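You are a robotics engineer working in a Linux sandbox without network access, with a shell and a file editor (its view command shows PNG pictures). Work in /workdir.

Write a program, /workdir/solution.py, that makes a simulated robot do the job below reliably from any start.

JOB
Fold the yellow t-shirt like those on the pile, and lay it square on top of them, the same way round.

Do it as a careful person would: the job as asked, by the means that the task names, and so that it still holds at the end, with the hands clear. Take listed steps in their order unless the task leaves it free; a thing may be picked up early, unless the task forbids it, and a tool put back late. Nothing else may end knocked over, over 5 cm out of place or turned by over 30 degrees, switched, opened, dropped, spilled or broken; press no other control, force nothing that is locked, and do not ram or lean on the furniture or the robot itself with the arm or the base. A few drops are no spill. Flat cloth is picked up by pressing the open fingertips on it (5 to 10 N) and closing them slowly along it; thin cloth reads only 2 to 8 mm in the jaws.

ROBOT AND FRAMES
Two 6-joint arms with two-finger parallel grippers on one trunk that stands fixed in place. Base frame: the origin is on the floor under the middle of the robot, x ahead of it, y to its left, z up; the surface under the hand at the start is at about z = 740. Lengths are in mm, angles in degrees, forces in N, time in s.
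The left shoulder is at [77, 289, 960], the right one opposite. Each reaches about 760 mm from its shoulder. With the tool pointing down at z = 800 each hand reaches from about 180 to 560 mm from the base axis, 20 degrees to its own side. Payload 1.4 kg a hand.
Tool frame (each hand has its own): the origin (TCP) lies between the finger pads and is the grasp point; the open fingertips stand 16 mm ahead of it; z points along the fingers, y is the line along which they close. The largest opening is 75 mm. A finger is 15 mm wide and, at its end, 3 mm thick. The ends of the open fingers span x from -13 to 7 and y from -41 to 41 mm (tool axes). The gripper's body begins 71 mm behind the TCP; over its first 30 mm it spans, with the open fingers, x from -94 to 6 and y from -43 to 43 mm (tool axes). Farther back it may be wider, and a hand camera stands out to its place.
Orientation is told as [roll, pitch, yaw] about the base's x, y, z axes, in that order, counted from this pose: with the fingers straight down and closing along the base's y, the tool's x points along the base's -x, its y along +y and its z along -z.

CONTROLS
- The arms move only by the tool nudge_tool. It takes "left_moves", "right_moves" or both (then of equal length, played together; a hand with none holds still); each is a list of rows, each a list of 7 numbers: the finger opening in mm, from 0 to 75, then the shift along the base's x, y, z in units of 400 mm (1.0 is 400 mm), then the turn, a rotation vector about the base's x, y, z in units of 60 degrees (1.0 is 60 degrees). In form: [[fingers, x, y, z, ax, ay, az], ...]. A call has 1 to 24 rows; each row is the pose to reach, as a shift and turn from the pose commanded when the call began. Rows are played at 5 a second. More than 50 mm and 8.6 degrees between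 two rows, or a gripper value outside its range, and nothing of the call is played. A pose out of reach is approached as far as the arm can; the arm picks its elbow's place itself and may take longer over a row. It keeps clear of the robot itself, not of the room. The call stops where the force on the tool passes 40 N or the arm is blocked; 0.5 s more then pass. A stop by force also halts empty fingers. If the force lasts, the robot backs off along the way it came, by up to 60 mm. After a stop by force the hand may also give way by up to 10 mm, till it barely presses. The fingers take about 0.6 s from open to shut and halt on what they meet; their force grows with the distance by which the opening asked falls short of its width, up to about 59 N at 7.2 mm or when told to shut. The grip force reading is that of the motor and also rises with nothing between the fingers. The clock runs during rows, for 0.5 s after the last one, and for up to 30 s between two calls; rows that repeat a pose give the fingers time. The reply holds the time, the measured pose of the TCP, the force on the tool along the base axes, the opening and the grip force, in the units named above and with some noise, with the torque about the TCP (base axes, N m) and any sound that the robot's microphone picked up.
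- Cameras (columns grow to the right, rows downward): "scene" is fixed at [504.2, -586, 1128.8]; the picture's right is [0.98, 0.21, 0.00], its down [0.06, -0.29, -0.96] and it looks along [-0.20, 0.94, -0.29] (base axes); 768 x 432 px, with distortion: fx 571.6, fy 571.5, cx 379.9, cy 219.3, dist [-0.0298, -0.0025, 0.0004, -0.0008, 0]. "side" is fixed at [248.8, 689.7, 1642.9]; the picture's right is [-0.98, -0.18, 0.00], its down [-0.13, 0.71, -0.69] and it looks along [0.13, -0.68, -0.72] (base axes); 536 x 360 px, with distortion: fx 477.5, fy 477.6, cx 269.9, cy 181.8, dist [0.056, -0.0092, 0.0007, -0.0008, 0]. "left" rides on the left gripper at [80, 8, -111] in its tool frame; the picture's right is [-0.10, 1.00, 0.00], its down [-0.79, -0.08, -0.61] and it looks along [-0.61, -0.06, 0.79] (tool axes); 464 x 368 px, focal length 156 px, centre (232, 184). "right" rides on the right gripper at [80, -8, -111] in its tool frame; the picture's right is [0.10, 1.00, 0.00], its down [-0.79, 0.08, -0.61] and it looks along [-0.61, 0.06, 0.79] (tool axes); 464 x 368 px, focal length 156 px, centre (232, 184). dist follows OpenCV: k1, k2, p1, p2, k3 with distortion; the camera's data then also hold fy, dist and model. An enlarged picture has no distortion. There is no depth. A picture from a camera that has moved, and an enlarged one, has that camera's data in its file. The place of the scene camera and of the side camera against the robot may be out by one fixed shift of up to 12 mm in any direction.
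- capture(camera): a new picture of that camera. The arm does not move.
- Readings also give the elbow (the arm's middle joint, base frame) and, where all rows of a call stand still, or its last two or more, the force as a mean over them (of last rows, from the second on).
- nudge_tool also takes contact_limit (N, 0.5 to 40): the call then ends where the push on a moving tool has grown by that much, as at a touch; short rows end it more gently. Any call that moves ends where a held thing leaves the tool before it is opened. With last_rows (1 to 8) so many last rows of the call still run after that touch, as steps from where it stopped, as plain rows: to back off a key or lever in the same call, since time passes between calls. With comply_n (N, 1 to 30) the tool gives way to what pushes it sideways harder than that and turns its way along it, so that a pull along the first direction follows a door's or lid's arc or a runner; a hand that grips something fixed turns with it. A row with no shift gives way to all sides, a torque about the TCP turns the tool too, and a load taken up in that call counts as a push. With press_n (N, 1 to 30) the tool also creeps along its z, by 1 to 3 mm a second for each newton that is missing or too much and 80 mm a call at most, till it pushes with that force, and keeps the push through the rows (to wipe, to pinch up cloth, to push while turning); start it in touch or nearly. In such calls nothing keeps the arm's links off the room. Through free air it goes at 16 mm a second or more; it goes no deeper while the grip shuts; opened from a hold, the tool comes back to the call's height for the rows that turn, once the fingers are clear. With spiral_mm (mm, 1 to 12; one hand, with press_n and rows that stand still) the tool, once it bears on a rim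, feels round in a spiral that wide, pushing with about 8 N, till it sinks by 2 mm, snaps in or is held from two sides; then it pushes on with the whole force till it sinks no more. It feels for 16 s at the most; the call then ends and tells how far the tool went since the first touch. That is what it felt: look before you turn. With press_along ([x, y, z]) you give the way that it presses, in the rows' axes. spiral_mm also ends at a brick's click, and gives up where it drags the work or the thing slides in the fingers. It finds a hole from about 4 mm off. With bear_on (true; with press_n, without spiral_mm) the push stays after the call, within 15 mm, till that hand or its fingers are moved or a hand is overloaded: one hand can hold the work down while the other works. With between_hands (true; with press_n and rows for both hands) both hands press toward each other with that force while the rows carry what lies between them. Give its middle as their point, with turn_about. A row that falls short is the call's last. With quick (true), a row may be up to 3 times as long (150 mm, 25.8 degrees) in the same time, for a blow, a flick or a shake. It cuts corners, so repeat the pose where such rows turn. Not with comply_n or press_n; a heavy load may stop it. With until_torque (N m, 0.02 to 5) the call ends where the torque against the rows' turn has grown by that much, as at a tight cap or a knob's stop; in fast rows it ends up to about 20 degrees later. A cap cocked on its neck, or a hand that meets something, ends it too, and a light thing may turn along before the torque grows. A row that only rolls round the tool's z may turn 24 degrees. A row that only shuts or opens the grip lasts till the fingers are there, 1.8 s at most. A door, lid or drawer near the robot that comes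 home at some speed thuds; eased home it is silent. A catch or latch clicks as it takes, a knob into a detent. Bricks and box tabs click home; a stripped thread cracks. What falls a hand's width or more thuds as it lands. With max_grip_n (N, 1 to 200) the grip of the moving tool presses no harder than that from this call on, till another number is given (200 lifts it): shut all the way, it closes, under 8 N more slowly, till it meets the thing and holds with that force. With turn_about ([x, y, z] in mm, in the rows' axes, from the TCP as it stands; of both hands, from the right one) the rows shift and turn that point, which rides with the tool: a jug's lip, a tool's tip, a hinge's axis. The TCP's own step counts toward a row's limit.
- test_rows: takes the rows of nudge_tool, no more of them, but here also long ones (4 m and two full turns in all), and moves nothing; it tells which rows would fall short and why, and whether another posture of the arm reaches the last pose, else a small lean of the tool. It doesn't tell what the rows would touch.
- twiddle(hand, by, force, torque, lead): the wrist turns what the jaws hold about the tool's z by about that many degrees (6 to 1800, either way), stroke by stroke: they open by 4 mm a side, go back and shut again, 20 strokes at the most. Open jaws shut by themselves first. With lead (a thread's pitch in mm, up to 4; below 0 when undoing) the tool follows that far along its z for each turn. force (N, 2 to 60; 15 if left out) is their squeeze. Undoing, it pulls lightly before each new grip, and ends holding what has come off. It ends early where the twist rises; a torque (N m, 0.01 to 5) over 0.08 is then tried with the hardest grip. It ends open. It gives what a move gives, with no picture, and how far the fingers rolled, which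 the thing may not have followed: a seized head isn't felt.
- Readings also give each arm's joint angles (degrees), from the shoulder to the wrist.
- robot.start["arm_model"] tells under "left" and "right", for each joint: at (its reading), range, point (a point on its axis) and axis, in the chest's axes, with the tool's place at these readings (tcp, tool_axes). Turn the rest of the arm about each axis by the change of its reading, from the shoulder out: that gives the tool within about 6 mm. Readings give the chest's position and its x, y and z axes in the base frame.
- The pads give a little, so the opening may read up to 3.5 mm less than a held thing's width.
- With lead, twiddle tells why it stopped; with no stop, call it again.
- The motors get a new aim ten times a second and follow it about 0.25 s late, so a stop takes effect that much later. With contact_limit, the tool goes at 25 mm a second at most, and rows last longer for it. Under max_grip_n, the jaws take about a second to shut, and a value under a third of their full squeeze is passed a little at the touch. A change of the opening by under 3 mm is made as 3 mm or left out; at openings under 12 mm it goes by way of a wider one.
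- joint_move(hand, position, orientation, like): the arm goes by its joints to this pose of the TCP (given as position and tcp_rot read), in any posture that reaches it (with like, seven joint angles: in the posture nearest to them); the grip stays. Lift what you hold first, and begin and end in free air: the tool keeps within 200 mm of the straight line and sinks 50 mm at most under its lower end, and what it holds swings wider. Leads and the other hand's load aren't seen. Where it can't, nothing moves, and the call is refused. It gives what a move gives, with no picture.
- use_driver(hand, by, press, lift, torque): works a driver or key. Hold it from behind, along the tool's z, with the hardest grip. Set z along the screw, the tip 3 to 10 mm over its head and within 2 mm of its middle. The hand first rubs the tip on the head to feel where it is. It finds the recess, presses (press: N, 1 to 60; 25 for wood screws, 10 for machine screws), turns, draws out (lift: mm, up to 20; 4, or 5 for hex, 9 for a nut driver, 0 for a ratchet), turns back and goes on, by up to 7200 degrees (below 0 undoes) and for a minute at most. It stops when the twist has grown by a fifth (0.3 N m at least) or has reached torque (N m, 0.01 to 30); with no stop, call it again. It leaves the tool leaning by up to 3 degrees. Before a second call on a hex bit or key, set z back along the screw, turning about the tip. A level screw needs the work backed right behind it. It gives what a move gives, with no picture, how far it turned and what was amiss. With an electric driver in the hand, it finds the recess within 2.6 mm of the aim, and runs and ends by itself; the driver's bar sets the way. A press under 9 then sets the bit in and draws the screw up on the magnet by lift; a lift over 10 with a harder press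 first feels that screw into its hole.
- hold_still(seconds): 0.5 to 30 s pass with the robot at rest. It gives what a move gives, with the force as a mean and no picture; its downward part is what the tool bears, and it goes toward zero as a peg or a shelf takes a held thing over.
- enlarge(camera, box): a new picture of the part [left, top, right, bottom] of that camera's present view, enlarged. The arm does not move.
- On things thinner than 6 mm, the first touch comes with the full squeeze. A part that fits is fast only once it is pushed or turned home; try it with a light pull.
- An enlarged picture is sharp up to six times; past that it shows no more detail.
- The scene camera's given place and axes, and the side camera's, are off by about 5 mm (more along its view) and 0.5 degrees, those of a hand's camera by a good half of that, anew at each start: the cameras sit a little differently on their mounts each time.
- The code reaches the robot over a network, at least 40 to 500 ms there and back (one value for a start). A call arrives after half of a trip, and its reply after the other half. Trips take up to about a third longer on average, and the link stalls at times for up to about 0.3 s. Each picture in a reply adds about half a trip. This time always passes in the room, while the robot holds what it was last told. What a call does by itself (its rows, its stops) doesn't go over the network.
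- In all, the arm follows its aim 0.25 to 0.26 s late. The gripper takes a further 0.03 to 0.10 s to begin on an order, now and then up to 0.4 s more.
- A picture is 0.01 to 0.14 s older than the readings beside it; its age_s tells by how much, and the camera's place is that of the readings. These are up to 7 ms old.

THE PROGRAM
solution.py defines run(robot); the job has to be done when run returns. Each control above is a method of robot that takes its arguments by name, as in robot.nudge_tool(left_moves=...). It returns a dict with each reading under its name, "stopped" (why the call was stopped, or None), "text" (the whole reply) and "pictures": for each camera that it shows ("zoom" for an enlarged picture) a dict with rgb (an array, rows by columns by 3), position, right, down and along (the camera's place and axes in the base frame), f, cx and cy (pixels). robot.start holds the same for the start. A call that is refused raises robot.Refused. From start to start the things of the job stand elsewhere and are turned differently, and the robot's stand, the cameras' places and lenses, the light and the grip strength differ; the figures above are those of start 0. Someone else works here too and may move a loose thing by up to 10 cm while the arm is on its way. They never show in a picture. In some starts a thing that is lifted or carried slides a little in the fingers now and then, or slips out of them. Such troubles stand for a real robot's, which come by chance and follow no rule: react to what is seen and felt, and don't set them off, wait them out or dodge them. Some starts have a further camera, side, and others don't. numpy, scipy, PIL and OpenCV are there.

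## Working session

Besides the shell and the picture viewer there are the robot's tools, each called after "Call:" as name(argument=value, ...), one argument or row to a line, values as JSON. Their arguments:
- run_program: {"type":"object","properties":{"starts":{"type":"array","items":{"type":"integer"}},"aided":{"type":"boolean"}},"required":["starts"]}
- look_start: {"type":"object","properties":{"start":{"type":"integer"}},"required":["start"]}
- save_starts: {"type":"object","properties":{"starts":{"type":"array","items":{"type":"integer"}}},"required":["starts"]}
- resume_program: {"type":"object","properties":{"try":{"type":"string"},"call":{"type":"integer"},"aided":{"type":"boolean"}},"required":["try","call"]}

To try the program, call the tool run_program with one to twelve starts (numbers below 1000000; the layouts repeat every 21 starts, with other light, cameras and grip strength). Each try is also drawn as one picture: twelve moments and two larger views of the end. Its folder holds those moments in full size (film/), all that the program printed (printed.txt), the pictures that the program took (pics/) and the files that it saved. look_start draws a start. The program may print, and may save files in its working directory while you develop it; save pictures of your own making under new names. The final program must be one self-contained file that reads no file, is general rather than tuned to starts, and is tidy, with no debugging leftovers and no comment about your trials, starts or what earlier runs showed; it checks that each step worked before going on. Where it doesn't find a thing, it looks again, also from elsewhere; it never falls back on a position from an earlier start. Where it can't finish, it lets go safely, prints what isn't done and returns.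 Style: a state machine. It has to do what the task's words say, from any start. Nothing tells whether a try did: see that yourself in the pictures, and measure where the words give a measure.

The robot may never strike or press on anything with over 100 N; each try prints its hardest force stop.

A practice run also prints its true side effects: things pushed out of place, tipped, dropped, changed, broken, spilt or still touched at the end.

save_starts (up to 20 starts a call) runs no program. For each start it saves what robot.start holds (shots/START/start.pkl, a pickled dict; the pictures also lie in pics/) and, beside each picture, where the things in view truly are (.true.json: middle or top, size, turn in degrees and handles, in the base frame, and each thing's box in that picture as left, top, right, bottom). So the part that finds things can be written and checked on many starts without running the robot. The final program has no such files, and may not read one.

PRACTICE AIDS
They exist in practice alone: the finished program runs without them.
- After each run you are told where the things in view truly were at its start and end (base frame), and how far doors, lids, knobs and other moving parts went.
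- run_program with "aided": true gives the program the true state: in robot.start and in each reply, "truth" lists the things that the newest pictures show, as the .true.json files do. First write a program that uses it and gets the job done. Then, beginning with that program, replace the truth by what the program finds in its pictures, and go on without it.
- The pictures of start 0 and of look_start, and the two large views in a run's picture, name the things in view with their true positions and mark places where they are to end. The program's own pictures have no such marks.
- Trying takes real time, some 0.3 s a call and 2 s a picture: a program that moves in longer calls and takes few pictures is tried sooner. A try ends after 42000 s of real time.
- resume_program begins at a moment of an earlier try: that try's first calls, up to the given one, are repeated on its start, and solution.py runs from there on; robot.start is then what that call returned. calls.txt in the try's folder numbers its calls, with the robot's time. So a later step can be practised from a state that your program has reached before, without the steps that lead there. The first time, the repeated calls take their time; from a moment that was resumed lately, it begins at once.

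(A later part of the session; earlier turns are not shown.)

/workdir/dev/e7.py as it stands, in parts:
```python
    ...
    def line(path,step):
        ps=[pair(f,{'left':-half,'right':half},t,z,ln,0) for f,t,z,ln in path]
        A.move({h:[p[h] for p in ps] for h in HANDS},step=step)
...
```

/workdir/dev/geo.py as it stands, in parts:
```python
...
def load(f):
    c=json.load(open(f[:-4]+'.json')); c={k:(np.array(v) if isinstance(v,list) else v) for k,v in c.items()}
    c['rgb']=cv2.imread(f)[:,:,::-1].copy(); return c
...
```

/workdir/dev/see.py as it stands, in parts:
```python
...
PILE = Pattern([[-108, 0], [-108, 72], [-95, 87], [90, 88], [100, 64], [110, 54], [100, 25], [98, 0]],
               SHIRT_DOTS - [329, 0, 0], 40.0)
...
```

```bash
cd /workdir; cat dev/mid.py; cat dev/ex.py; cat dev/e7.py
```

```text
# ------------------------------------------------------------------- shirt
HALF_OUTLINE = np.array([[0, 166], [259, 166], [245, 203], [334, 259], [404, 143], [436, 66], [446, 54]], float)
OUTLINE = np.vstack([HALF_OUTLINE, [[431, 0]], HALF_OUTLINE[::-1] * [1, -1]]) - [223, 0]
PILE_HALF = np.array([114.5, 94.5])
WORK = Frame(np.array([450.0, 115.0]), -60.0)


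def box_distance(frame, half, points):
    return np.linalg.norm(np.maximum(np.abs(frame.local(points)) - half, 0), axis=-1)


def clear(poses, room=2.0, gap=20.0):
    balls = {h: body_balls(h, p.tip, p.rot) for h, p in poses.items()}
    return (all(joint_room(h, p.tip, p.rot) >= room and crossbar_gap(balls[h]) > 12 for h, p in poses.items())
            and (len(poses) < 2 or arms_gap(*balls.values()) > gap))


def reaching(hand, tip, rot, gap, push=0.0):
    return Pose(tip, in_reach(hand, tip, rot), gap, push)


def slide_frames(shirt, goal, pile):
    best = None
    for bulge in (0, 30, 60, 90, 120):
        frames = [Frame(shirt.origin + (goal.origin - shirt.origin) * min(1, 1.5 * s) + [0, bulge * np.sin(np.pi * s)],
                        shirt.heading + wrap(goal.heading - shirt.heading) * s ** 1.4) for s in np.linspace(0, 1, 13)]
        room = min(box_distance(pile, PILE_HALF, f.at(*OUTLINE.T)).min() for f in frames[1:-1])
        if best is None or room > best[0] + 3:
            best = room, frames
        if room > 25:
            break
    return best[1]


def slide_paths(frames, gap, push):
    spots = {"left": [(a, 125) for a in (-150, -110, -70, -30, 10)],
             "right": [(a, -135) for a in (110, 70, 30, -10, -50, -100)]}
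    paths = {}
    for hand, yaw in (("left", -45), ("right", 0)):
        for spot in spots[hand]:
            path = [reaching(hand, above(f.at(*spot), 2), facing(yaw + f.heading - frames[-1].heading), gap, push) for f in frames]
            if all(clear({hand: p}) and p.rot[2, 2] < -np.cos(np.radians(34)) for p in path):
                paths[hand] = path
                break
    return paths


def raised(hand, pose, height, gap=None):
    return reaching(hand, pose.tip + height * UP, pose.rot, pose.gap if gap is None else gap)


def travel(A, goals, height=150):
    """Up, across and down to the goals."""
    paths = {}
    for h, goal in goals.items():
        start = A.pose[h]
        top = max(TABLE + height, min(start.tip[2], goal.tip[2]))
        a, b = (replace(p, tip=np.r_[p.tip[:2], max(top, p.tip[2])]) for p in (start, goal))
        paths[h] = [reaching(h, p.tip, p.rot, p.gap) for p in (a.toward(b, t) for t in np.linspace(0, 1, 5))] + [goal]
    A.move(paths, step=45, turn=7.5)


def press(A, goals, push):
    """Sets the fingertips on the cloth at the goals and leans on them."""
    travel(A, {h: raised(h, p, 45) for h, p in goals.items()}, 90)
    A.move({h: replace(p, tip=p.tip + 16 * UP, push=0) for h, p in goals.items()}, step=20, hold=1)
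    miss = {h: (A.pose[h].tip - A.tip(h)) * [0.8, 0.8, 0] for h in goals}
    A.move({h: [replace(p, tip=p.tip + miss[h] + dz * UP, push=f) for dz, f in ((8, 0), (0, 0), (0, push / 2), (0, push))]
            for h, p in goals.items()}, hold=1)


def pinch(A, goals, push):
    press(A, goals, push)
    log(A, 'pressed', goals)
    A.move({h: A.change(h, gap=0) for h in goals})
    A.move({h: A.change(h) for h in goals}, hold=1)
    log(A, 'closed', goals)


def let_go(A, hands, gap):
    A.move({h: A.change(h, gap=gap) for h in hands})
    A.move({h: [A.change(h, -25 * A.pose[h].rot[:, 2] + 5 * UP, push=0),
                reaching(h, A.pose[h].tip - 25 * A.pose[h].rot[:, 2] + 45 * UP, A.pose[h].rot, gap)] for h in hands}, step=25)
def shirt_frame(t):
    c=np.array(t['own_corners'])[:,:2]; o=(c[0]+c[1])/2; al=heading_of(np.array(t['neck'][:2])-o); return Frame(o+223*axes(al)[0],al)
def pile_frame(robot):
    p=[t for t in robot.start['truth'] if t['name'].startswith('folded')]
    if not p: return Frame(np.array([450.,-400]),0)
    p=max(p,key=lambda t:t['centre'][2]); return Frame(np.array(p['centre'][:2]),(p['yaw']+180)%180-90)
def survey(A,tag,F=WORK):
    travel(A,{'left':reaching('left',above(F.at(-40,-40),270),facing(F.heading+90),75),'right':reaching('right',above([360,-170],250),facing(40),75)})
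    snap(A,'left','right'); log(A,tag); return truth(A,tag)
def slide(A,shirt,pile,gap,push):
    paths=slide_paths(slide_frames(shirt,WORK,pile),gap,push); note('slide',{h:shirt.local(p[0].tip) for h,p in paths.items()})
    press(A,{h:p[0] for h,p in paths.items()},push); log(A,'slide pressed')
    A.move({h:p[1:] for h,p in paths.items()},step=25); log(A,'slid')
    A.move({h:[A.change(h,push=0),raised(h,A.pose[h],50)] for h in HANDS},step=25)
def zigzag(A,S,V,shots=True):
    spots={'left':S.at(-205,-97),'right':S.at(181,-97)}
    pinch(A,{h:Pose(above(spots[h],2),facing(S.heading),V['gap']) for h in HANDS},V.get('push',6))
    half=np.linalg.norm(A.tip('left')-A.tip('right'))/2+V.get('taut',6)
    v=axes(WORK.heading)[1]
    def line(path,step):
        A.move({h:[reaching(h,above(WORK.at(s*half-12,t),z),leaned(facing(WORK.heading),v,ln),0) for t,z,ln in path] for h,s in (('left',-1),('right',1))},step=step)
    A.move({h:A.change(h,push=0) for h in HANDS})
    hr,e=V['hr'],V['e']; top=hr-100+e; 
    line([(-85,40,0),(-60,130,5),(-50,230,12),(top-(365-hr)-20,365,25)],30); log(A,'up')
    if shots: snap(A,'scene','side')
    line([(top-(365-hr)/2-10,(365+hr)/2,25),(top,hr,22)],22); log(A,'out')
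    if shots: snap(A,'scene','side')
    line([(hr-100,hr-8,18),(10,100,12)],18); log(A,'back')
    if shots: snap(A,'scene','side')
    line([(-65,28,5),(-100,6,0)],15); log(A,'down')
    let_go(A,HANDS,20)
#        gap push hr  fold far
VAR={0:(44,7,208,220,398),1:(56,7,208,220,398),2:(68,7,208,220,398),
     3:(44,10,208,228,398),4:(56,10,208,228,398),5:(68,10,208,228,398),
     7:(56,7,195,220,385),9:(56,7,220,220,385),11:(56,5,208,228,385),
     15:(68,7,195,228,398),16:(68,7,220,228,398),20:(50,7,208,212,385)}
HALF=Frame(np.array([495.,135]),-50).shifted(-112)
STAGE=Frame(np.array([415.,-175]),-65)
SIDE={'left':1,'right':-1}
def mix(a,b,s): return Frame(a.origin+(b.origin-a.origin)*s,a.heading+wrap(b.heading-a.heading)*s)
def pile_now(A,F):
    ts=sorted([t for t in A.reading.get('truth',[]) if t['name'].startswith('folded')],key=lambda t:t['centre'][2])
    if not ts: return F
    note('pile want',F.origin,round(F.heading),'got',[(F.local(t['centre']),round(wrap(2*((t['yaw']+180)%180-90-F.heading))/2)) for t in ts])
    t=ts[-1]; return Frame(np.array(t['centre'][:2]),F.heading+wrap(2*((t['yaw']+180)%180-90-F.heading))/2)
def over(hand,xy,height,gap=75,back=40):
    az=heading_of(np.asarray(xy)-SHOULDER[hand][:2]); return reaching(hand,above(xy-back*axes(az)[0],height),facing(az),gap)
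def drag(A,P,G,height,push=8):
    h='right'; az=[heading_of(f.origin-SHOULDER[h][:2]) for f in (P,G)]; turn=wrap(G.heading-P.heading); yaw=(az[0]+az[1]-turn)/2
    path=[reaching(h,above(mix(P,G,s).origin,height),facing(yaw+turn*s),75,push) for s in np.linspace(0,1,7)]
    press(A,{h:path[0]},push); log(A,'drag pressed',[h])
    A.move({h:path[1:]},step=18,turn=4,hold=1); log(A,'dragged',[h])
    A.move({h:[A.change(h,push=0),raised(h,A.pose[h],50)]},step=25)
def halve(A,M,b=120):
    pinch(A,{h:reaching(h,above(M.at(0,SIDE[h]*b),2),facing(M.heading+90),40) for h in HANDS},7)
    w=np.linalg.norm(A.tip('left')-A.tip('right'))/2+4
    def way(path,step):
        A.move({h:[reaching(h,above(f.at(0,SIDE[h]*w),z),leaned(facing(f.heading+90),axes(f.heading)[0],ln),0) for f,z,ln in path] for h in HANDS},step=step)
    A.move({h:A.change(h,push=0) for h in HANDS})
    top=HALF.shifted(240)
    way([(M,40,0),(M,130,0),(M,245,0)],25); log(A,'half up')
    way([(mix(M,top,s),248,15*s) for s in (.25,.5,.75,1)],22); log(A,'half top'); snap(A,'scene','side')
    way([(HALF.shifted(200),205,22),(HALF.shifted(110),110,25),(HALF.shifted(30),35,22),(HALF,12,20)],18); log(A,'half down')
    let_go(A,HANDS,26)
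def pair(f,ahead,left,z,ln,gap):
    for apart in range(12,40,2):
        R={'left':facing(f.heading,apart),'right':facing(f.heading+180,apart)}
        ps={h:reaching(h,above(f.at(ahead[h],left),z),leaned(R[h],axes(f.heading)[1],ln),gap) for h in HANDS}
        if clear(ps,gap=34): break
    return ps
def zigzag(A,S,P,V):
    gap,push,hr,fold,far=V; a={'left':12,'right':far-fold-4}
    goals=pair(S,a,-97,4,0,gap); note('lean',[np.degrees(np.arccos(-p.rot[2,2])).round() for p in goals.values()])
    travel(A,{h:raised(h,p,45) for h,p in goals.items()},90); snap(A,'left','right')
    pinch(A,goals,push)
    half=np.linalg.norm(A.tip('left')-A.tip('right'))/2+4; mid=(a['left']+a['right'])/2
    S=S.shifted(mid); Q=P.shifted(mid-(446-fold-4)/2)
    def line(path,step):
        ps=[pair(f,{'left':-half,'right':half},t,z,ln,0) for f,t,z,ln in path]
        A.move({h:[p[h] for p in ps] for h in HANDS},step=step)
    A.move({h:A.change(h,push=0) for h in HANDS})
    top=hr-100+25; t0=top-(365-hr)-20; H=42
    line([(S,-85,40,0),(S,-60,130,5),(S,-50,230,12),(S,-45,365,25)],28); log(A,'up'); snap(A,'scene','side')
    line([(mix(S,Q,s),-45+(t0+45)*s,z,25) for s,z in ((.15,412),(.5,415),(.8,412),(1,365+H))],25); log(A,'over'); snap(A,'scene','side')
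    line([(Q,top-(365-hr)/2-10,(365+hr)/2+H,25),(Q,top,hr+H,22)],22); log(A,'out'); snap(A,'scene','side')
    line([(Q,hr-100,hr-8+H,18),(Q,10,100+H,15)],18); snap(A,'scene','side')
    line([(Q,-65,30+H,15),(Q,-100,12+H,15)],15); log(A,'down')
    let_go(A,HANDS,24)
def job(robot):
    A=Arms(robot); k=layout(robot); V=VAR[k]; note(k,V); P0=pile_frame(robot); fold=V[3]
    A.move({h:reaching(h,above([380,40+SIDE[h]*120],290),facing(0,12),75) for h in HANDS}); snap(A,'left','right')
    S=shirt_frame(truth(A,'start'))
    halve(A,S.shifted(fold-223))
    travel(A,{'left':over('left',HALF.at(110,0),250),'right':over('right',P0.origin,220)}); snap(A,'left','right')
    P0=pile_now(A,P0)
    drag(A,P0,STAGE,42)
    travel(A,{'right':over('right',STAGE.origin,220)}); snap(A,'right'); P=pile_now(A,STAGE); snap(A,'left')
    t=truth(A,'half'); c=np.array(t['own_corners'])[:,:2]; note('local',HALF.local(c).ravel(),HALF.local(t['neck']))
    nk=np.array(t['neck'][:2]); hd=heading_of(c[0]-c[1])-90; S=Frame(nk,hd).shifted(-(434.6-fold-4)); note('S',HALF.local(S.origin),hd)
    zigzag(A,S,P,V)
    travel(A,{'left':over('left',[400,250],200),'right':over('right',P.origin,220)}); snap(A,'right','scene','side'); P=pile_now(A,P)
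    t=truth(A); note('on pile',P.local(np.array(t['own_corners'])).ravel(),P.local(t['neck']))
    drag(A,P,P0,54)
    travel(A,{'right':over('right',P0.origin,220)}); snap(A,'right','scene','side'); P=pile_now(A,P0)
    t=truth(A); note('at end',P.local(np.array(t['own_corners'])).ravel(),P.local(t['neck']))
def run(robot):
    try: job(robot)
    except Exception as e:
        import traceback; note('FAILED',repr(e),[f'{f.name}:{f.lineno}' for f in traceback.extract_tb(e.__traceback__)])
```

View /workdir/start0/pics/000_side.png

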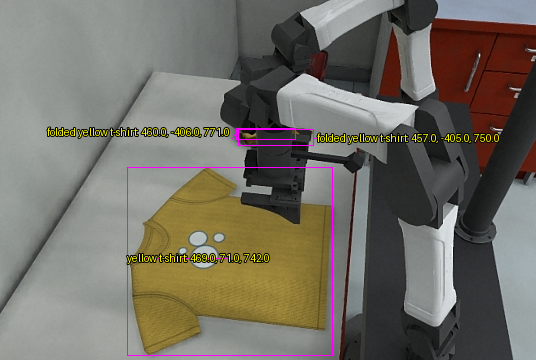

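```bash
cd /workdir; ls runs/011_start7 runs/011_start7/film; cat runs/011_start7/log.txt; cat dev/e6.py; cat dev/fake.py; cat dev/rw.py dev/cc.py dev/vt.py dev/vt1.py
```

```text
runs/011_start7:
calls.txt
film
film.png
log.txt
pics
printed.txt
solution.py

runs/011_start7/film:
00_0s.png
01_15s.png
02_23s.png
03_34s.png
04_46s.png
05_62s.png
06_68s.png
07_72s.png
08_78s.png
09_92s.png
10_100s.png
11_104s.png
7 (56, 7, 195, 220, 385)
start {'centre': [473.0, 79.0, 742.0], 'top_z': 748.0, 'own_corners': [[238.0, 240.0, 742.0], [245.0, -93.0, 742.0], [593.0, -171.0, 743.0], [582.0, 334.0, 743.0]], 'lies_open': 1.0, 'neck': [676.0, 83.0, 742.0]}
--- pressed t=9.1 wall 38
   l tip=[457.3 198.6 739.2] err=[-3.9 -0.  -2.8] F=[-0.9, -0.6, 10.2] gap=40.0 gf=0.0
   r tip=[463.9 -41.7 743. ] err=[-1.1 -0.7  1. ] F=[0.5, 0.3, 10.8] gap=40.4 gf=0.1
--- closed t=15.6 wall 210
   l tip=[457.4 197.6 738.9] err=[-3.8 -1.  -3.1] F=[-0.82, -0.14, 11.19] gap=4.4 gf=18.3
   r tip=[462.5 -42.3 742.9] err=[-2.4 -1.4  0.9] F=[-2.14, -1.08, 11.88] gap=2.9 gf=56.0
--- half up t=19.1 wall 101
   l tip=[461.5 198.5 984.7] err=[ 2.8 -3.9 -0.3] F=[0.1, -0.7, -2.1] gap=4.3 gf=17.7
   r tip=[465.5 -44.3 982.8] err=[ 1.4  1.4 -2.2] F=[-0.6, -1.0, -2.6] gap=2.9 gf=56.3
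--- half top t=22.5 wall 79
   l tip=[666.1 113.5 984.1] err=[-6.2 -3.2 -3.9] F=[-4.9, 0.0, 0.1] gap=4.1 gf=16.8
   r tip=[481.7 -40.6 985.3] err=[-0.5  2.2 -2.7] F=[8.8, 5.8, 2.8] gap=3.0 gf=55.6
--- half down t=27.7 wall 129
   l tip=[512.9 296.7 746.3] err=[-5.1 -3.8 -5.7] F=[9.1, 0.0, -1.0] gap=4.2 gf=16.6
   r tip=[330.1 141.4 755.6] err=[2.1 0.3 3.6] F=[-5.3, -14.9, 0.6] gap=3.0 gf=55.7
pile want [ 430. -318.] -27 got [(array([-5.9,  7.1]), -3), (array([0., 0.]), 0)]
--- drag pressed t=39.1 wall 47
   r tip=[ 428.2 -317.   775. ] err=[-3.3  0.9 -7. ] F=[2.6, -0.6, 13.0] gap=74.9 gf=0.0
--- dragged t=42.3 wall 12
   r tip=[ 407.4 -183.4  776.5] err=[-7.6 -8.4 -5.5] F=[-6.9, -4.9, 6.2] gap=74.6 gf=0.1
pile want [ 415. -175.] -65 got [(array([ 1.5, -6.2]), -2), (array([ 4.2, -7.5]), 0)]
half {'centre': [472.0, 156.0, 749.0], 'top_z': 776.0, 'own_corners': [[638.0, 218.0, 742.0], [423.0, 33.0, 742.0], [355.0, 27.0, 741.0], [618.0, 253.0, 741.0]], 'lies_open': 0.5, 'neck': [547.0, 73.0, 742.0]}
local [ 140.3  162.9  143.9 -120.7  104.7 -176.7  100.7  170.1] [192.9  -0. ]
S [-17.7  -2.6] -49.28915332881902
lean [np.float64(20.0), np.float64(20.0)]
--- pressed t=56.9 wall 74
   l tip=[340.9 161.7 741.5] err=[-6.9  2.3 -2.5] F=[-2.1, 0.2, 12.2] gap=55.0 gf=0.0
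   r tip=[437.3  44.9 747. ] err=[-5.6 -1.7  3. ] F=[2.7, 2.4, 12.7] gap=54.0 gf=0.2
--- closed t=63.4 wall 171
   l tip=[345.5 159.6 741.4] err=[-2.2  0.2 -2.6] F=[-4.15, 1.39, 12.11] gap=7.2 gf=9.8
   r tip=[436.8  44.9 746.8] err=[-6.1 -1.7  2.8] F=[-3.44, -2.78, 12.52] gap=8.0 gf=16.1
--- up t=67.9 wall 98
   l tip=[ 382.   195.3 1101.7] err=[ 0.5 -1.  -3.3] F=[-3.9, 4.1, -6.7] gap=7.0 gf=8.5
   r tip=[ 480.2   78.7 1100.9] err=[-2.2 -0.5 -4.1] F=[-2.4, 0.1, -5.7] gap=7.2 gf=11.4
--- over t=71.9 wall 75
   l tip=[ 301.6 -119.9 1140.5] err=[-2.  -0.5 -6.5] F=[0.8, 0.2, 3.1] gap=7.0 gf=8.2
   r tip=[ 361.  -258.8 1145.9] err=[-7.9  0.6 -1.1] F=[2.2, 2.5, 4.8] gap=7.2 gf=11.4
--- out t=75.1 wall 67
   l tip=[476.7 -39.  975. ] err=[ 1.  0. -2.] F=[-8.8, 9.1, -6.7] gap=6.8 gf=7.3
   r tip=[ 537.6 -178.7  971.1] err=[-3.5  0.5 -5.9] F=[-11.2, -1.7, -5.3] gap=7.2 gf=10.2
--- down t=80.7 wall 168
   l tip=[ 279.2 -134.4  796.9] err=[ 2.9 -2.4  2.9] F=[1.8, -1.9, 4.6] gap=6.7 gf=7.3
   r tip=[ 345.3 -268.3  796.9] err=[3.6 3.9 2.9] F=[5.0, 0.7, -0.9] gap=7.2 gf=11.2
pile want [ 410. -182.] -65 got [(array([-2.7,  1.3]), -2), (array([0., 0.]), 0)]
on pile [ 70.9  40.9  55.7 -88.8  19.    9.9  -8.1   1.6] [103.8 -16.4]
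--- drag pressed t=97.1 wall 203
   r tip=[ 408.1 -182.9  786.5] err=[-3.1 -1.3 -7.5] F=[2.1, 2.0, 10.8] gap=74.9 gf=0.1
--- dragged t=100.3 wall 75
   r tip=[ 420.4 -308.2  787.1] err=[-9.6  9.8 -6.9] F=[-7.9, 3.3, 6.8] gap=74.8 gf=0.0
pile want [ 430. -318.] -27 got [(array([-33.3,  25.7]), -12), (array([-27.9,  19.5]), -9)]
at end [ 71.6  40.9  57.6 -92.9  22.5   6.5  -7.9   4.1] [110.9 -18.3]
VAR={0:('top',4,75),2:('top',8,75),3:('top',14,75),7:('top',2,75),
     8:('side',-30,0),9:('side',-50,0),14:('side',0,22),4:('side',-45,20),
     5:('hook',),11:('hook',),20:('corner',25),17:('corner',-25)}
def piles(A,tag,F):
    travel(A,{'right':reaching('right',above(F.at(0,0),260),facing(F.heading),75)}); snap(A,'right')
    ts=sorted([t for t in A.reading.get('truth',[]) if t['name'].startswith('folded')],key=lambda t:t['centre'][2])
    note(tag,'want',F.origin,round(F.heading),'got',[(F.local(t['centre']),round(t['centre'][2]),round(wrap(2*((t['yaw']+180)%180-90-F.heading))/2)) for t in ts])
    t=ts[-1]; return Frame(np.array(t['centre'][:2]),F.heading+wrap(2*((t['yaw']+180)%180-90-F.heading))/2)
def arc(P,direction,length,turn,n=8):
    fs=[P]
    for k in range(n):
        f=fs[-1]; fs.append(Frame(f.origin+axes(f.heading+direction+turn/n/2)[0]*length/n,f.heading+turn/n))
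    return fs
def shove(A,fs,spot,normal,z=8,approach=30):
    d=axes(normal)[0]
    pose=lambda f,back=0,z=z:reaching('right',above(f.at(*(np.array(spot)-d*back)),z),facing(f.heading+normal+180),75)
    note('lean',[round(np.degrees(np.arccos(min(1,-pose(f).rot[2,2])))) for f in (fs[0],fs[-1])])
    travel(A,{'right':pose(fs[0],approach,80)},110); A.move({'right':pose(fs[0],approach)},step=25,hold=1); log(A,'set',['right']); snap(A,'right')
    A.move({'right':[pose(f) for f in fs]},step=15,turn=4); log(A,'pushed',['right']); snap(A,'right')
    A.move({'right':[pose(fs[-1],15),pose(fs[-1],20,80)]},step=30)
def job(robot):
    A=Arms(robot); k=layout(robot); V=VAR[k]; note(k,V); P=pile_frame(robot)
    A.move({'left':reaching('left',above([350,250],250),facing(0),75)})
    P=piles(A,'start',P); h='right'
    if V[0]=='top':
        pose=lambda f,push:reaching(h,above(f.origin,42),facing(f.heading),V[2],push)
        press(A,{h:pose(P,0)},V[1]); log(A,'pressed',[h])
        G=Frame(P.origin+[-10,-70],P.heading-25)
        A.move({h:pose(G,V[1])},step=12,turn=3); log(A,'dragged',[h]); A.move({h:[A.change(h,push=0),raised(h,A.pose[h],50)]})
        piles(A,'after',G)
    elif V[0]=='side':
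        fs=arc(P,-90+V[2],130,V[1]); shove(A,fs,(0,94.5+7),-90); Q=piles(A,'out',fs[-1])
        fs=arc(Q,90+V[2],130,-V[1]); shove(A,fs,(0,-94.5-7),90); piles(A,'back',fs[-1])
    elif V[0]=='hook':
        pose=lambda f,back,z:reaching(h,above(f.at(114.5+back,0),z),facing(f.heading),75)
        note('lean',np.degrees(np.arccos(-pose(P,45,8).rot[2,2])))
        travel(A,{h:pose(P,65,90)},110); A.move({h:pose(P,65,8)},step=25,hold=1); log(A,'set',[h]); snap(A,'right')
        G=P.shifted(-110); A.move({h:pose(G,20,8)},step=15); log(A,'pulled',[h]); snap(A,'right'); A.move({h:[pose(G,40,12),pose(G,50,90)]})
        piles(A,'after',G)
    else:
        fs=arc(P,-45,110,V[1]); c=np.array([-114.5,94.5])+axes(-45)[0]*(38-7)
        d=axes(-45)[0]; pose=lambda f,back=0,z=8:reaching(h,above(f.at(*(c-d*back)),z),facing(f.heading-45),75)
        c=np.array([-114.5,94.5])+d*(38-13)
        travel(A,{h:pose(P,35,90)},110); A.move({h:pose(P,35)},step=25,hold=1); log(A,'set',[h]); snap(A,'right')
        A.move({h:[pose(f) for f in fs]},step=15,turn=4); log(A,'pushed',[h]); snap(A,'right'); A.move({h:[pose(fs[-1],20),pose(fs[-1],25,90)]})
        piles(A,'after',fs[-1])
def run(robot):
    try: job(robot)
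    except Exception as e:
        import traceback; note('FAILED',repr(e),[f'{f.name}:{f.lineno}' for f in traceback.extract_tb(e.__traceback__)])
"""dry run of solution.py: kinematic fake robot that checks row limits, reach and clearance"""
import sys,pickle,json,glob,os,numpy as np
G={'__name__':'builtins'}; exec(open('/workdir/solution.py').read(),G); os.chdir('/tmp')
Rot=G['Rotation']; H=('left','right')
SEEN=set()
class Fake:
    class Refused(Exception): pass
    def __init__(s,i):
        s.start=pickle.load(open(f'/workdir/shots/{i}/start.pkl','rb')); s.i=i
        th={}
        for f in glob.glob(f'/workdir/shots/{i}/pics/*.true.json'):
            for t in json.load(open(f))['things']: th[(t['name'],tuple(t['centre']))]=t
        s.start['truth']=list(th.values()); s.st=dict(s.start); s.n=0; s.caps=0; s.worst=np.full(4,999.)
        s.p={h:np.array(s.st[h+'_position']) for h in H}; s.R={h:G['from_rpy'](s.st[h+'_tcp_rot']) for h in H}
    def nudge_tool(s,left_moves=None,right_moves=None,**kw):
        s.n+=1; M={h:m for h,m in (('left',left_moves),('right',right_moves)) if m}
        p0=dict(s.p); R0=dict(s.R); worst=np.full(4,999.)
        for k in range(len(next(iter(M.values())))):
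            for h,m in M.items():
                r=m[k]; p=p0[h]+400*np.array(r[1:4]); R=Rot.from_rotvec(60*np.array(r[4:]),degrees=True).as_matrix()@R0[h]
                assert np.linalg.norm(p-s.p[h])<=50 and np.degrees(Rot.from_matrix(R@s.R[h].T).magnitude())<=8.6 and 0<=r[0]<=75
                s.p[h]=p; s.R[h]=R; s.st[h+'_finger_gap']=max(r[0],4)
            T={h:s.p[h]+16*s.R[h][:,2] for h in H}; B={h:G['body_balls'](h,T[h],s.R[h]) for h in H}
            worst=np.minimum(worst,[G['joint_room'](h,T[h],s.R[h]) for h in H]+[min(G['crossbar_gap'](B[h]) for h in B),G['arms_gap'](B['left'],B['right'])])
            s.st['time']+=.2
        s.st['time']+=.75; s.worst=np.minimum(s.worst,worst)
        if min(worst[:2])<-4 or worst[2]<5 or worst[3]<20:
            import traceback; k=' '.join(f.name+':'+str(f.lineno) for f in traceback.extract_stack()[2:-3][:2])
            if k not in SEEN: SEEN.add(k); print('!!!',s.i,worst.round(),*[s.p[h].round() for h in H],k)
        for h in s.p:
            s.st[h+'_position']=list(s.p[h]); s.st[h+'_tcp_rot']=list(np.round(Rot.from_matrix(s.R[h]@np.diag([-1,1,-1.])).as_euler('xyz',degrees=True),1))
        return dict(s.st)
    def capture(s,camera):
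        s.st['time']+=.25; s.caps+=1; W=G['HALF']; P=lambda a,b:list(W.at(a,b))+[742]
        s.st['truth']=s.start['truth'] if s.caps<3 else [dict(name='yellow t-shirt',centre=P(110,0),own_corners=[P(215,166),P(215,-166),P(120,-252),P(120,252)],neck=P(210,0))]
        return dict(s.st)
    def enlarge(s,**k): return dict(s.st)
    def hold_still(s,**k): return dict(s.st)
if __name__=='__main__':
    for i in sys.argv[1:]:
        G['print']=lambda *a,**k:(print(*a,**k) if k else 0); f=Fake(int(i)); G['run'](f); print(i,round(f.st['time']),f.worst.round(),end='; ')
import sys,re,os; sys.path.insert(0,'/workdir/dev')
from geo import *
# rw.py cols x,y,heading,halfA,halfB,res[,z]  run:regex[:k] ...  rectified in a turned frame (heading points up)
cols=int(sys.argv[1]); a=[float(x) for x in sys.argv[2].split(',')]; ox,oy,hd,ha,hb,res=a[:6]; z=a[6] if len(a)>6 else 746; ims=[]
u=np.array([np.cos(np.radians(hd)),np.sin(np.radians(hd))]); v=np.array([-u[1],u[0]])
A,B=np.meshgrid(np.arange(ha,-ha,-res),np.arange(hb,-hb,-res),indexing='ij'); P=np.dstack([ox+A*u[0]+B*v[0],oy+A*u[1]+B*v[1],np.full_like(A,z)])
for s in sys.argv[3:]:
    s=s.split(':'); d=sorted(glob.glob(f'/workdir/runs/{s[0]}'))[-1]; fs=[f for f in sorted(glob.glob(d+'/pics/*.png')) if re.search(s[1],os.path.basename(f))]
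    try: f=fs[int(s[2]) if len(s)>2 else -1]
    except IndexError: continue
    c=load(f); q=project(c,P).astype(np.float32)-.5
    o=cv2.remap(c['rgb'],q[...,0],q[...,1],cv2.INTER_CUBIC)[:,:,::-1]; o=np.clip(o*1.25,0,255).astype(np.uint8)
    for t in range(-300,301,50):
        for w in range(-300,301,50): cv2.circle(o,(int((hb-w)/res),int((ha-t)/res)),1 if t%100 or w%100 else 2,(255,120,0),-1)
    cv2.putText(o,os.path.basename(d)+' '+os.path.basename(f)[:-4],(4,14),0,.45,(0,0,255),1); ims.append(o)
while len(ims)%cols: ims.append(ims[0]*0)
cv2.imwrite('/workdir/dev/t.png',np.vstack([np.hstack(ims[i:i+cols]) for i in range(0,len(ims),cols)]))
import cv2,glob,numpy as np,sys,re,os
# cc.py cols size run:sub:regex:from:to  crops round all yellow
def crop(f,w):
    im=cv2.imread(f); h=cv2.cvtColor(cv2.blur(im,(3,3)),cv2.COLOR_BGR2HSV); m=((h[...,0]>18)&(h[...,0]<36)&(h[...,1]>140)&(h[...,2]>50)).astype(np.uint8)
    k,l,st,_=cv2.connectedComponentsWithStats(cv2.morphologyEx(m,cv2.MORPH_OPEN,np.ones((3,3))))
    if k<2: return np.zeros((w,w,3),np.uint8)
    keep=np.isin(l,1+np.nonzero(st[1:,4]>.15*st[1:,4].max())[0]); ys,xs=np.nonzero(keep)
    x,y,a,b=xs.min(),ys.min(),np.ptp(xs),np.ptp(ys); r=max(a,b)*.56+10; M=np.array([[w/2/r,0,w/2-(x+a/2)*w/2/r],[0,w/2/r,w/2-(y+b/2)*w/2/r]])
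    o=np.clip(cv2.warpAffine(im,M,(w,w),flags=cv2.INTER_CUBIC)*1.3,0,255).astype(np.uint8)
    cv2.putText(o,f.split('/')[-3][9:]+' '+os.path.basename(f)[:-4],(3,12),0,.42,(0,0,255),1); return o
cols,w=int(sys.argv[1]),int(sys.argv[2]); ims=[]
for a in sys.argv[3:]:
    r,sub,rx,i,j=(a.split(':')+['',''])[:5]
    fs=[f for f in sorted(glob.glob(f'/workdir/runs/{r}/{sub}/*.png')) if re.search(rx,os.path.basename(f))]
    ims+=[crop(f,w) for f in fs[int(i) if i else None:int(j) if j else None]]
while len(ims)%cols: ims.append(ims[0]*0)
cv2.imwrite('/workdir/dev/t.png',np.vstack([np.hstack(ims[i:i+cols]) for i in range(0,len(ims),cols)]))
import sys,glob,json,re,os,pickle,time
exec(open('/workdir/dev/core.py').read()); exec(open('/workdir/dev/see.py').read())
np.set_printoptions(precision=1,suppress=True,linewidth=190)
src=open('/workdir/dev/cal.py').read(); exec(src[src.index('def pic'):src.index('def tool_of')])
def view(f):
    h='left' if 'left' in os.path.basename(f) else 'right'; p=pic(f); ax=np.column_stack([p['right'],p['down'],p['along']])
    U,_,Vt=np.linalg.svd(ax@CAM[h][1].T); R=U@Vt; return View(h,p,np.array(p['position'])+R@([0,0,16]-CAM[h][0]),R)
def err(F,T): return np.r_[T.local(F.origin),wrap(F.heading-T.heading)]
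exec(open('/workdir/dev/vt.py').read())
for s in map(int,sys.argv[1:]):
    E=Eyes(); d=f'runs/011_start{s}/pics/'; t=time.time()
    V=[view(f) for f in sorted(glob.glob(d+'00[0-3]_[lr]*.png'))]; T=flat_truth(s).shifted(FOLD_AT)
    F,sc=E.search(V,FLAT); t1=time.time(); G,ag=E.fit(V,FLAT,F); t2=time.time()
    cov=lambda g:(FLAT.to_outline(G.local(g).reshape(-1,2))<10).reshape(g.shape[:2])
    P,sp=E.search(V,PILE,cov); TP=pile_truth(s)
    print(s,'search',err(F,T),'%.2f'%sc,'fit',err(G,T),'%.2f'%ag,'off',E.offsets,'t %.1f %.1f'%(t1-t,t2-t1),'| pile',err(P,TP),'%.2f'%sp,end=' ')
    v=[view(sorted(glob.glob(d+'02?_right.png'))[0])]; P,sp=E.search(v,PILE); Q,ag=E.fit(v,PILE,P,False); print('| near',err(P,TP),'%.2f'%sp,err(Q,TP),'%.2f'%ag)
    np.save(f'/tmp/pp{s}.npy',TP.local(v[0].ground(E.camera(v[0]),v[0].border(),40)))
```

```bash
cd /workdir; ls runs/011_start7/pics | grep png | tr '\n' ' '; python3 dev/rw.py 3 415,-175,-65,170,170,0.8,785 011_start7:035_right 011_start7:right:-2 011_start7:right:-1; cat runs/011_start7/calls.txt | cut -c1-160 | tail -50
```

```text
000_left.png 000_right.png 000_scene.png 000_side.png 002_left.png 003_right.png 015_scene.png 016_side.png 023_left.png 024_right.png 033_right.png 034_left.png 036_left.png 037_right.png 048_scene.png 049_side.png 051_scene.png 052_side.png 054_scene.png 055_side.png 057_scene.png 058_side.png 065_right.png 066_scene.png 067_side.png 075_right.png 076_scene.png 077_side.png 15 28.6 s nudge_tool
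16 30.0 s nudge_tool
17 33.6 s nudge_tool
18 33.7 s capture
19 33.8 s capture
20 36.4 s nudge_tool
21 37.5 s nudge_tool
22 39.1 s nudge_tool
23 42.3 s nudge_tool
24 43.6 s nudge_tool
25 46.4 s nudge_tool
26 46.4 s capture
27 46.5 s capture
28 51.0 s nudge_tool
29 51.0 s capture
30 51.1 s capture
31 53.3 s nudge_tool
32 54.5 s nudge_tool
33 56.9 s nudge_tool
34 62.5 s nudge_tool
35 63.4 s nudge_tool
36 64.2 s nudge_tool
37 67.9 s nudge_tool
38 68.0 s capture
39 68.1 s capture
40 71.9 s nudge_tool
41 72.0 s capture
42 72.1 s capture
43 75.1 s nudge_tool
44 75.2 s capture
45 75.3 s capture
46 77.7 s nudge_tool
47 77.8 s capture
48 77.9 s capture
49 80.7 s nudge_tool
50 86.7 s nudge_tool
51 88.1 s nudge_tool
52 92.3 s nudge_tool
53 92.3 s capture
54 92.5 s capture
55 92.6 s capture
56 94.4 s nudge_tool
57 95.5 s nudge_tool
58 97.1 s nudge_tool
59 100.3 s nudge_tool
60 101.5 s nudge_tool
61 103.7 s nudge_tool
62 103.8 s capture
63 103.9 s capture
64 104.0 s capture
```

View /workdir/runs/011_start7/film.png

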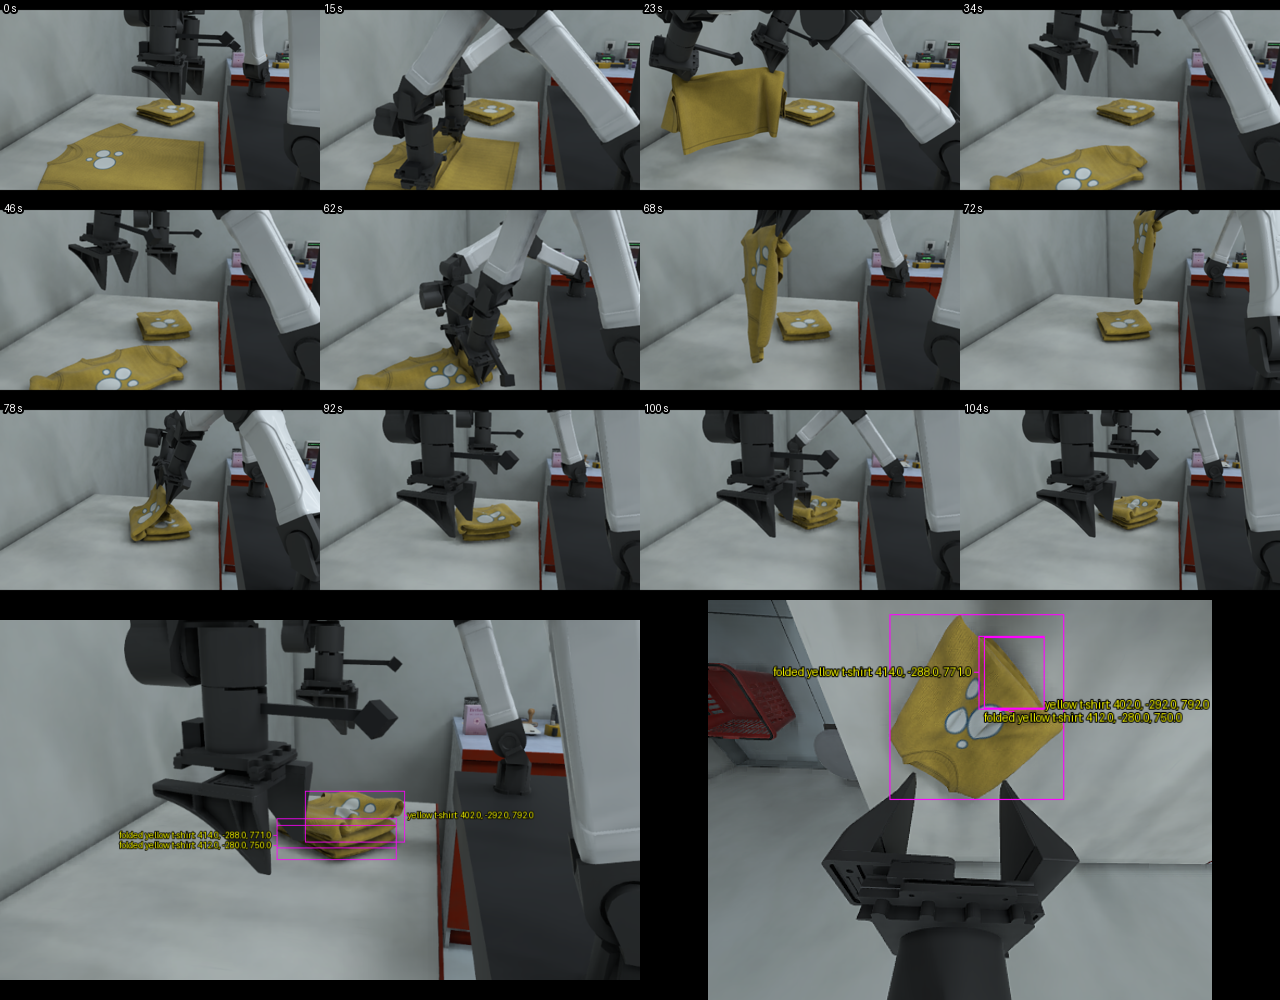

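View /workdir/dev/t.png

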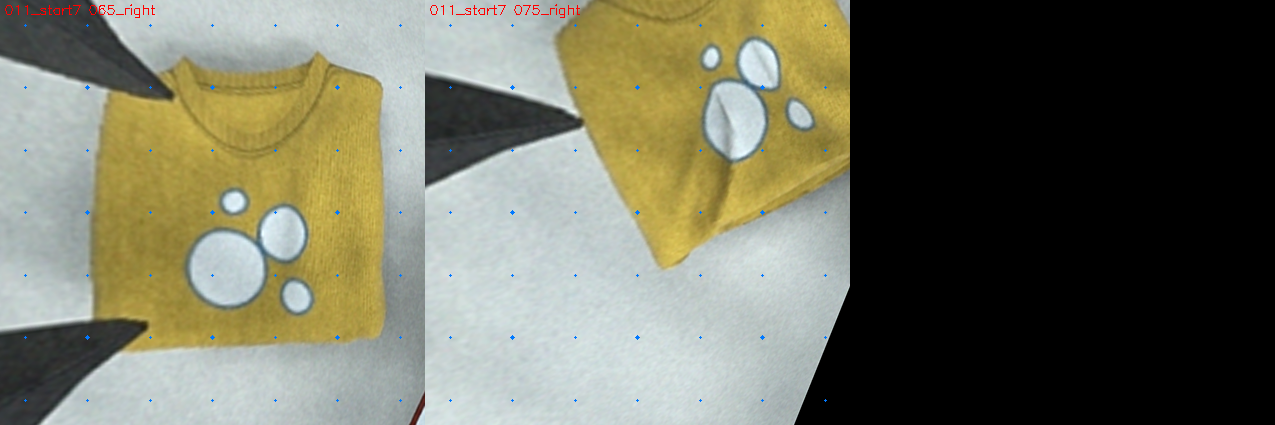

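```bash
cd /workdir; cat shots/7/pics/000_left.true.json | python3 -c "
import json,sys
d=json.load(sys.stdin); print({k:v for k,v in d.items() if k!='things'})
for t in d['things']: print(t)"; cat runs/011_start7/printed.txt | head -20; ls runs/011_start7/pics | grep -v png | head; cat dev/cal.py | head -30; cat dev/geo.py
```

```text
{'time_s': 0.0}
{'name': 'yellow t-shirt', 'centre': [473.0, 79.0, 742.0], 'corners': [[245.0, -93.0, 742.0], [593.0, -171.0, 743.0], [582.0, 334.0, 743.0], [238.0, 240.0, 742.0]], 'top_z': 748.0, 'own_corners': [[238.0, 240.0, 742.0], [245.0, -93.0, 742.0], [593.0, -171.0, 743.0], [582.0, 334.0, 743.0]], 'lies_open': 1.0, 'neck': [676.0, 83.0, 742.0], 'box': [108, 65, 283, 225]}
{'name': 'folded yellow t-shirt', 'centre': [430.0, -318.0, 771.0], 'size': [189.0, 229.0, 21.0], 'yaw': -117.0, 'tilt': 0, 'foot_top_z': [761.0, 782.0], 'box': [2, 134, 104, 212]}
{'name': 'folded yellow t-shirt', 'centre': [428.0, -309.0, 750.0], 'size': [189.0, 229.0, 21.0], 'yaw': -120.0, 'tilt': 0, 'foot_top_z': [738.0, 762.0], 'box': [16, 128, 109, 206]}
000_left.json
000_right.json
000_scene.json
000_side.json
002_left.json
003_right.json
015_scene.json
016_side.json
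023_left.json
024_right.json
import sys,glob,json,re,os,pickle
exec(open('/workdir/dev/core.py').read()); exec(open('/workdir/dev/see0.py').read())
np.set_printoptions(precision=1,suppress=True,linewidth=190)
def pic(f):
    c=json.load(open(f[:-4]+'.json')); c['rgb']=cv2.imread(f)[:,:,::-1].copy(); return c
def things(s):
    th={}
    for f in glob.glob(f'/workdir/shots/{s}/pics/*.true.json'):
        for t in json.load(open(f))['things']: th[(t['name'],tuple(t['centre']))]=t
    return list(th.values())
def flat_truth(s):
    t=[t for t in things(s) if t['name']=='yellow t-shirt'][0]; c=np.array(t['own_corners'])[:,:2]; o=(c[0]+c[1])/2
    return Frame(o,heading_of(np.array(t['neck'][:2])-o+(c[2]+c[3])/2-o))
def pile_truth(s):
    p=max([t for t in things(s) if t['name'].startswith('folded')],key=lambda t:t['centre'][2]); return Frame(np.array(p['centre'][:2]),(p['yaw']+180)%180-90)
CAM={'left':(np.array([80,8,-111.]),np.array([[-.1,1,0],[-.79,-.08,-.61],[-.61,-.06,.79]]).T),'right':(np.array([80,-8,-111.]),np.array([[.1,1,0],[-.79,.08,-.61],[-.61,.06,.79]]).T)}
def tool_of(cam,h):
    U,_,Vt=np.linalg.svd(cam.axes@CAM[h][1].T); R=U@Vt; return cam.position+R@([0,0,16]-CAM[h][0]),R
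def scale(c,F,pat,p):
    d=lambda q:pat.distance(F.local(c.ground(q,pat.height)))
    return 1/np.maximum(np.hypot(d(p+[.2,0])-d(p-[.2,0]),d(p+[0,.2])-d(p-[0,.2]))/.4,.5)
def solve(v,F,pat=None,x=None):
    pat=pat or FLAT; px=v.border(); steps=(30,10,4,2) if x is None else (2,); x=np.zeros(7) if x is None else x
    for sc in steps:
        c=v.camera.corrected(x[:3],x[3:6]); d=pat.distance(F.local(c.ground(px,pat.height))); k=np.abs(d)<sc*2.5+4; p=px[k]; w=scale(c,F,pat,p)
        f=lambda x:np.r_[w*pat.distance(F.local(v.camera.corrected(x[:3],x[3:6]).ground(p,pat.height)))-x[6],x[:3]/10,x[3:6]/30*(sc/2),x[6]*sc]
        r=least_squares(f,x,loss='soft_l1',f_scale=sc/5,x_scale=[1,1,1,5,5,5,.3],jac=lambda x:np.array([(f(x+e)-f(x))/.02 for e in .02*np.eye(7)]).T,max_nfev=12); x=r.x
    J=r.jac[:-7]; solve.H=J.T@J; solve.w=w
    return x,np.sqrt(np.mean(np.minimum(r.fun[:-7]**2,1))),len(p),p
if __name__=='__main__':
import numpy as np,cv2,json,pickle,glob
def load(f):
    c=json.load(open(f[:-4]+'.json')); c={k:(np.array(v) if isinstance(v,list) else v) for k,v in c.items()}
    c['rgb']=cv2.imread(f)[:,:,::-1].copy(); return c
def project(c,P):
    d=np.asarray(P,float)-c['position']
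    z=d@c['along']; x=d@c['right']/z; y=d@c['down']/z
    if 'dist' in c:
        k1,k2,p1,p2,k3=c['dist']; r2=x*x+y*y; s=1+k1*r2+k2*r2**2+k3*r2**3
        x,y=x*s+2*p1*x*y+p2*(r2+2*x*x), y*s+p1*(r2+2*y*y)+2*p2*x*y
        z=np.where(r2<1.2,z,-1)
    u=np.stack([c['f']*x+c['cx'],c.get('fy',c['f'])*y+c['cy']],-1)
    u[z<=0]=-1e4
    return u
def rect(c,z=742,x0=50,x1=950,y0=-750,y1=650,res=2.):
    X,Y=np.meshgrid(np.arange(x1,x0,-res),np.arange(y1,y0,-res),indexing='ij')
    u=project(c,np.stack([X,Y,np.full_like(X,z)],-1)).astype(np.float32)-0.5
    o=cv2.remap(c['rgb'],u[...,0],u[...,1],cv2.INTER_LINEAR)[:,:,::-1].copy()
    return o
def grid(o,x0=50,x1=950,y0=-750,y1=650,res=2.,step=100):
    for x in range(int(np.ceil((x0+3)/step)*step),x1,step):
        r=int((x1-x)/res); o[r,::3]=(255,255,0); cv2.putText(o,str(x),(0,r),0,0.35,(255,255,0),1)
    for y in range(int(np.ceil((y0+3)/step)*step),y1,step):
        r=int((y1-y)/res); o[::3,r]=(255,255,0); cv2.putText(o,str(y),(r,10),0,0.35,(255,255,0),1)
    return o
```

```bash
cd /workdir; python3 dev/vt1.py 0 1 2 3 4 5 7 9 11 15 16 20; cat > dev/pl.py <<'E'
import numpy as np,cv2,glob
exec(open('/workdir/dev/core.py').read()); exec(open('/workdir/dev/see.py').read())
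im=np.full((900,800,3),255,np.uint8); k=3.2
P=lambda p:(int(400-p[1]*k),int(450-p[0]*k))
for t in range(-120,121,20):
    cv2.line(im,P((t,-120)),P((t,120)),(225,225,225)); cv2.line(im,P((-130,t)),P((130,t)),(225,225,225)); cv2.putText(im,str(t),P((t,122)),0,.4,0); cv2.putText(im,str(t),P((-135,t)),0,.4,0)
rng=np.random.default_rng(0)
for f in glob.glob('/tmp/pp*.npy'):
    c=tuple(int(x) for x in rng.integers(0,200,3))
    for p in np.load(f): cv2.circle(im,P(p),0,c,-1)
cv2.polylines(im,[np.array([P(p) for p in PILE.outline])],True,(0,0,255),1)
for d in PILE.dots: cv2.circle(im,P(d),int(d[2]*k),(0,0,255),1)
cv2.imwrite('/workdir/dev/t.png',im)
E
python3 dev/pl.py
```

```text
0 search [  6.9 -26.7   1. ] 0.81 fit [ 5.  -7.7 -1.1] 0.81 off [0. 0. 0. 0. 0. 0.] t 1.6 0.4 | pile [  0.  -33.1   3. ] 0.61 | near [-17.    1.3   3. ] 0.83 [ 4.1  5.  -0. ] 0.99
1 search [  6.4 -16.6  -5.7] 0.84 fit [-3.6 -3.3  0.5] 0.99 off [ 2.1  1.4  2.9 -0.5  0.6 -4.7] t 1.3 0.5 | pile [-4.3  2.8 -2. ] 0.73 | near [-6.5 -2.8 -2. ] 0.85 [-3.5  1.5  0.4] 0.96
2 search [-2.2  0.5  1.5] 0.88 fit [-3.1  2.5 -0.3] 1.00 off [ 0.1  0.1  1.2  2.  -0.3  1.1] t 1.4 0.5 | pile [-4.4 17.3  4. ] 0.81 | near [-9.2  6.3  4. ] 0.84 [-4.5  3.   0.6] 0.99
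3 search [-9.   1.4  3.4] 0.90 fit [-4.2  7.3  1. ] 1.00 off [-0.7  1.7  3.   2.5  1.1  3.8] t 1.4 0.6 | pile [2.3 6.6 1. ] 0.74 | near [-5.3  2.9  1. ] 0.85 [-5.9  3.9  0.7] 0.98
4 search [-12.1   0.7  -2.9] 0.81 fit [ 1.  -2.3 -0.2] 0.99 off [ 4.   1.8  1.  -0.8 -1.3  1. ] t 1.3 0.5 | pile [0.2 9.4 3. ] 0.81 | near [-3.1  4.4  3. ] 0.84 [0.1 5.7 0.3] 0.99
5 search [-14.6   0.6   1.7] 0.80 fit [-1.3 10.6 -0.7] 0.93 off [-1.1  1.5 -0.   3.7 -0.6 -2.4] t 1.3 0.6 | pile [-17.9  19.4  -2. ] 0.75 | near [-0.9  6.  -2. ] 0.86 [-1.6  8.5 -1.2] 0.89
7 search [ -7.9 -22.2   2.7] 0.77 fit [ 0.3 -1.8 -0.1] 1.00 off [-1.6 -1.1 -0.8 -1.6  1.   0.4] t 1.4 0.6 | pile [-4.5 -0.  -1. ] 0.77 | near [-9.8 -2.8 -1. ] 0.87 [-7.3  1.1 -1. ] 0.96
9 search [-2.9 -8.2 -1. ] 0.82 fit [-4.2 -3.3  1.1] 1.00 off [ 2.7  1.6 -1.6 -0.8  0.7 -1.4] t 1.3 0.5 | pile [0.3 4.  0. ] 0.76 | near [-11.7   4.8   0. ] 0.81 [-3.9  2.7  0.5] 0.90
11 search [-3.7 -7.3 -2.1] 0.84 fit [-2.7  1.1  0.1] 1.00 off [ 0.9  0.8 -0.1  3.  -0.3  2.8] t 1.4 0.5 | pile [-3.4  7.9  0. ] 0.78 | near [-4.7  2.   0. ] 0.86 [-2.7  2.2  0.2] 0.88
15 search [-14.   -1.3  -2.2] 0.82 fit [-0.8 -2.1 -0.9] 1.00 off [-3.5  0.2  0.9 -1.1 -0.2  1.3] t 1.4 1.2 | pile [-14.9   5.7  -1. ] 0.69 | near [-7.2  9.2 -1. ] 0.86 [-4.1  7.9 -0.8] 0.94
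16 search [23.4 -7.3  2. ] 0.83 fit [ 2.3 -1.3  1. ] 1.00 off [ 2.6 -1.2  0.1  0.4  1.  -2.4] t 1.4 0.6 | pile [-4. 15.  2.] 0.79 | near [-3.2  1.6  2. ] 0.85 [-2.4  7.   0.6] 0.96
20 search [ 0.9 15.8  1. ] 0.78 fit [-1.8  4.  -0.4] 1.00 off [-3.2 -2.7  0.4  0.6 -2.  -0.6] t 1.3 0.5 | pile [-12.6   5.9   1. ] 0.71 | near [-6.1  0.5  1. ] 0.86 [-6.2  3.2  0.6] 0.92
```

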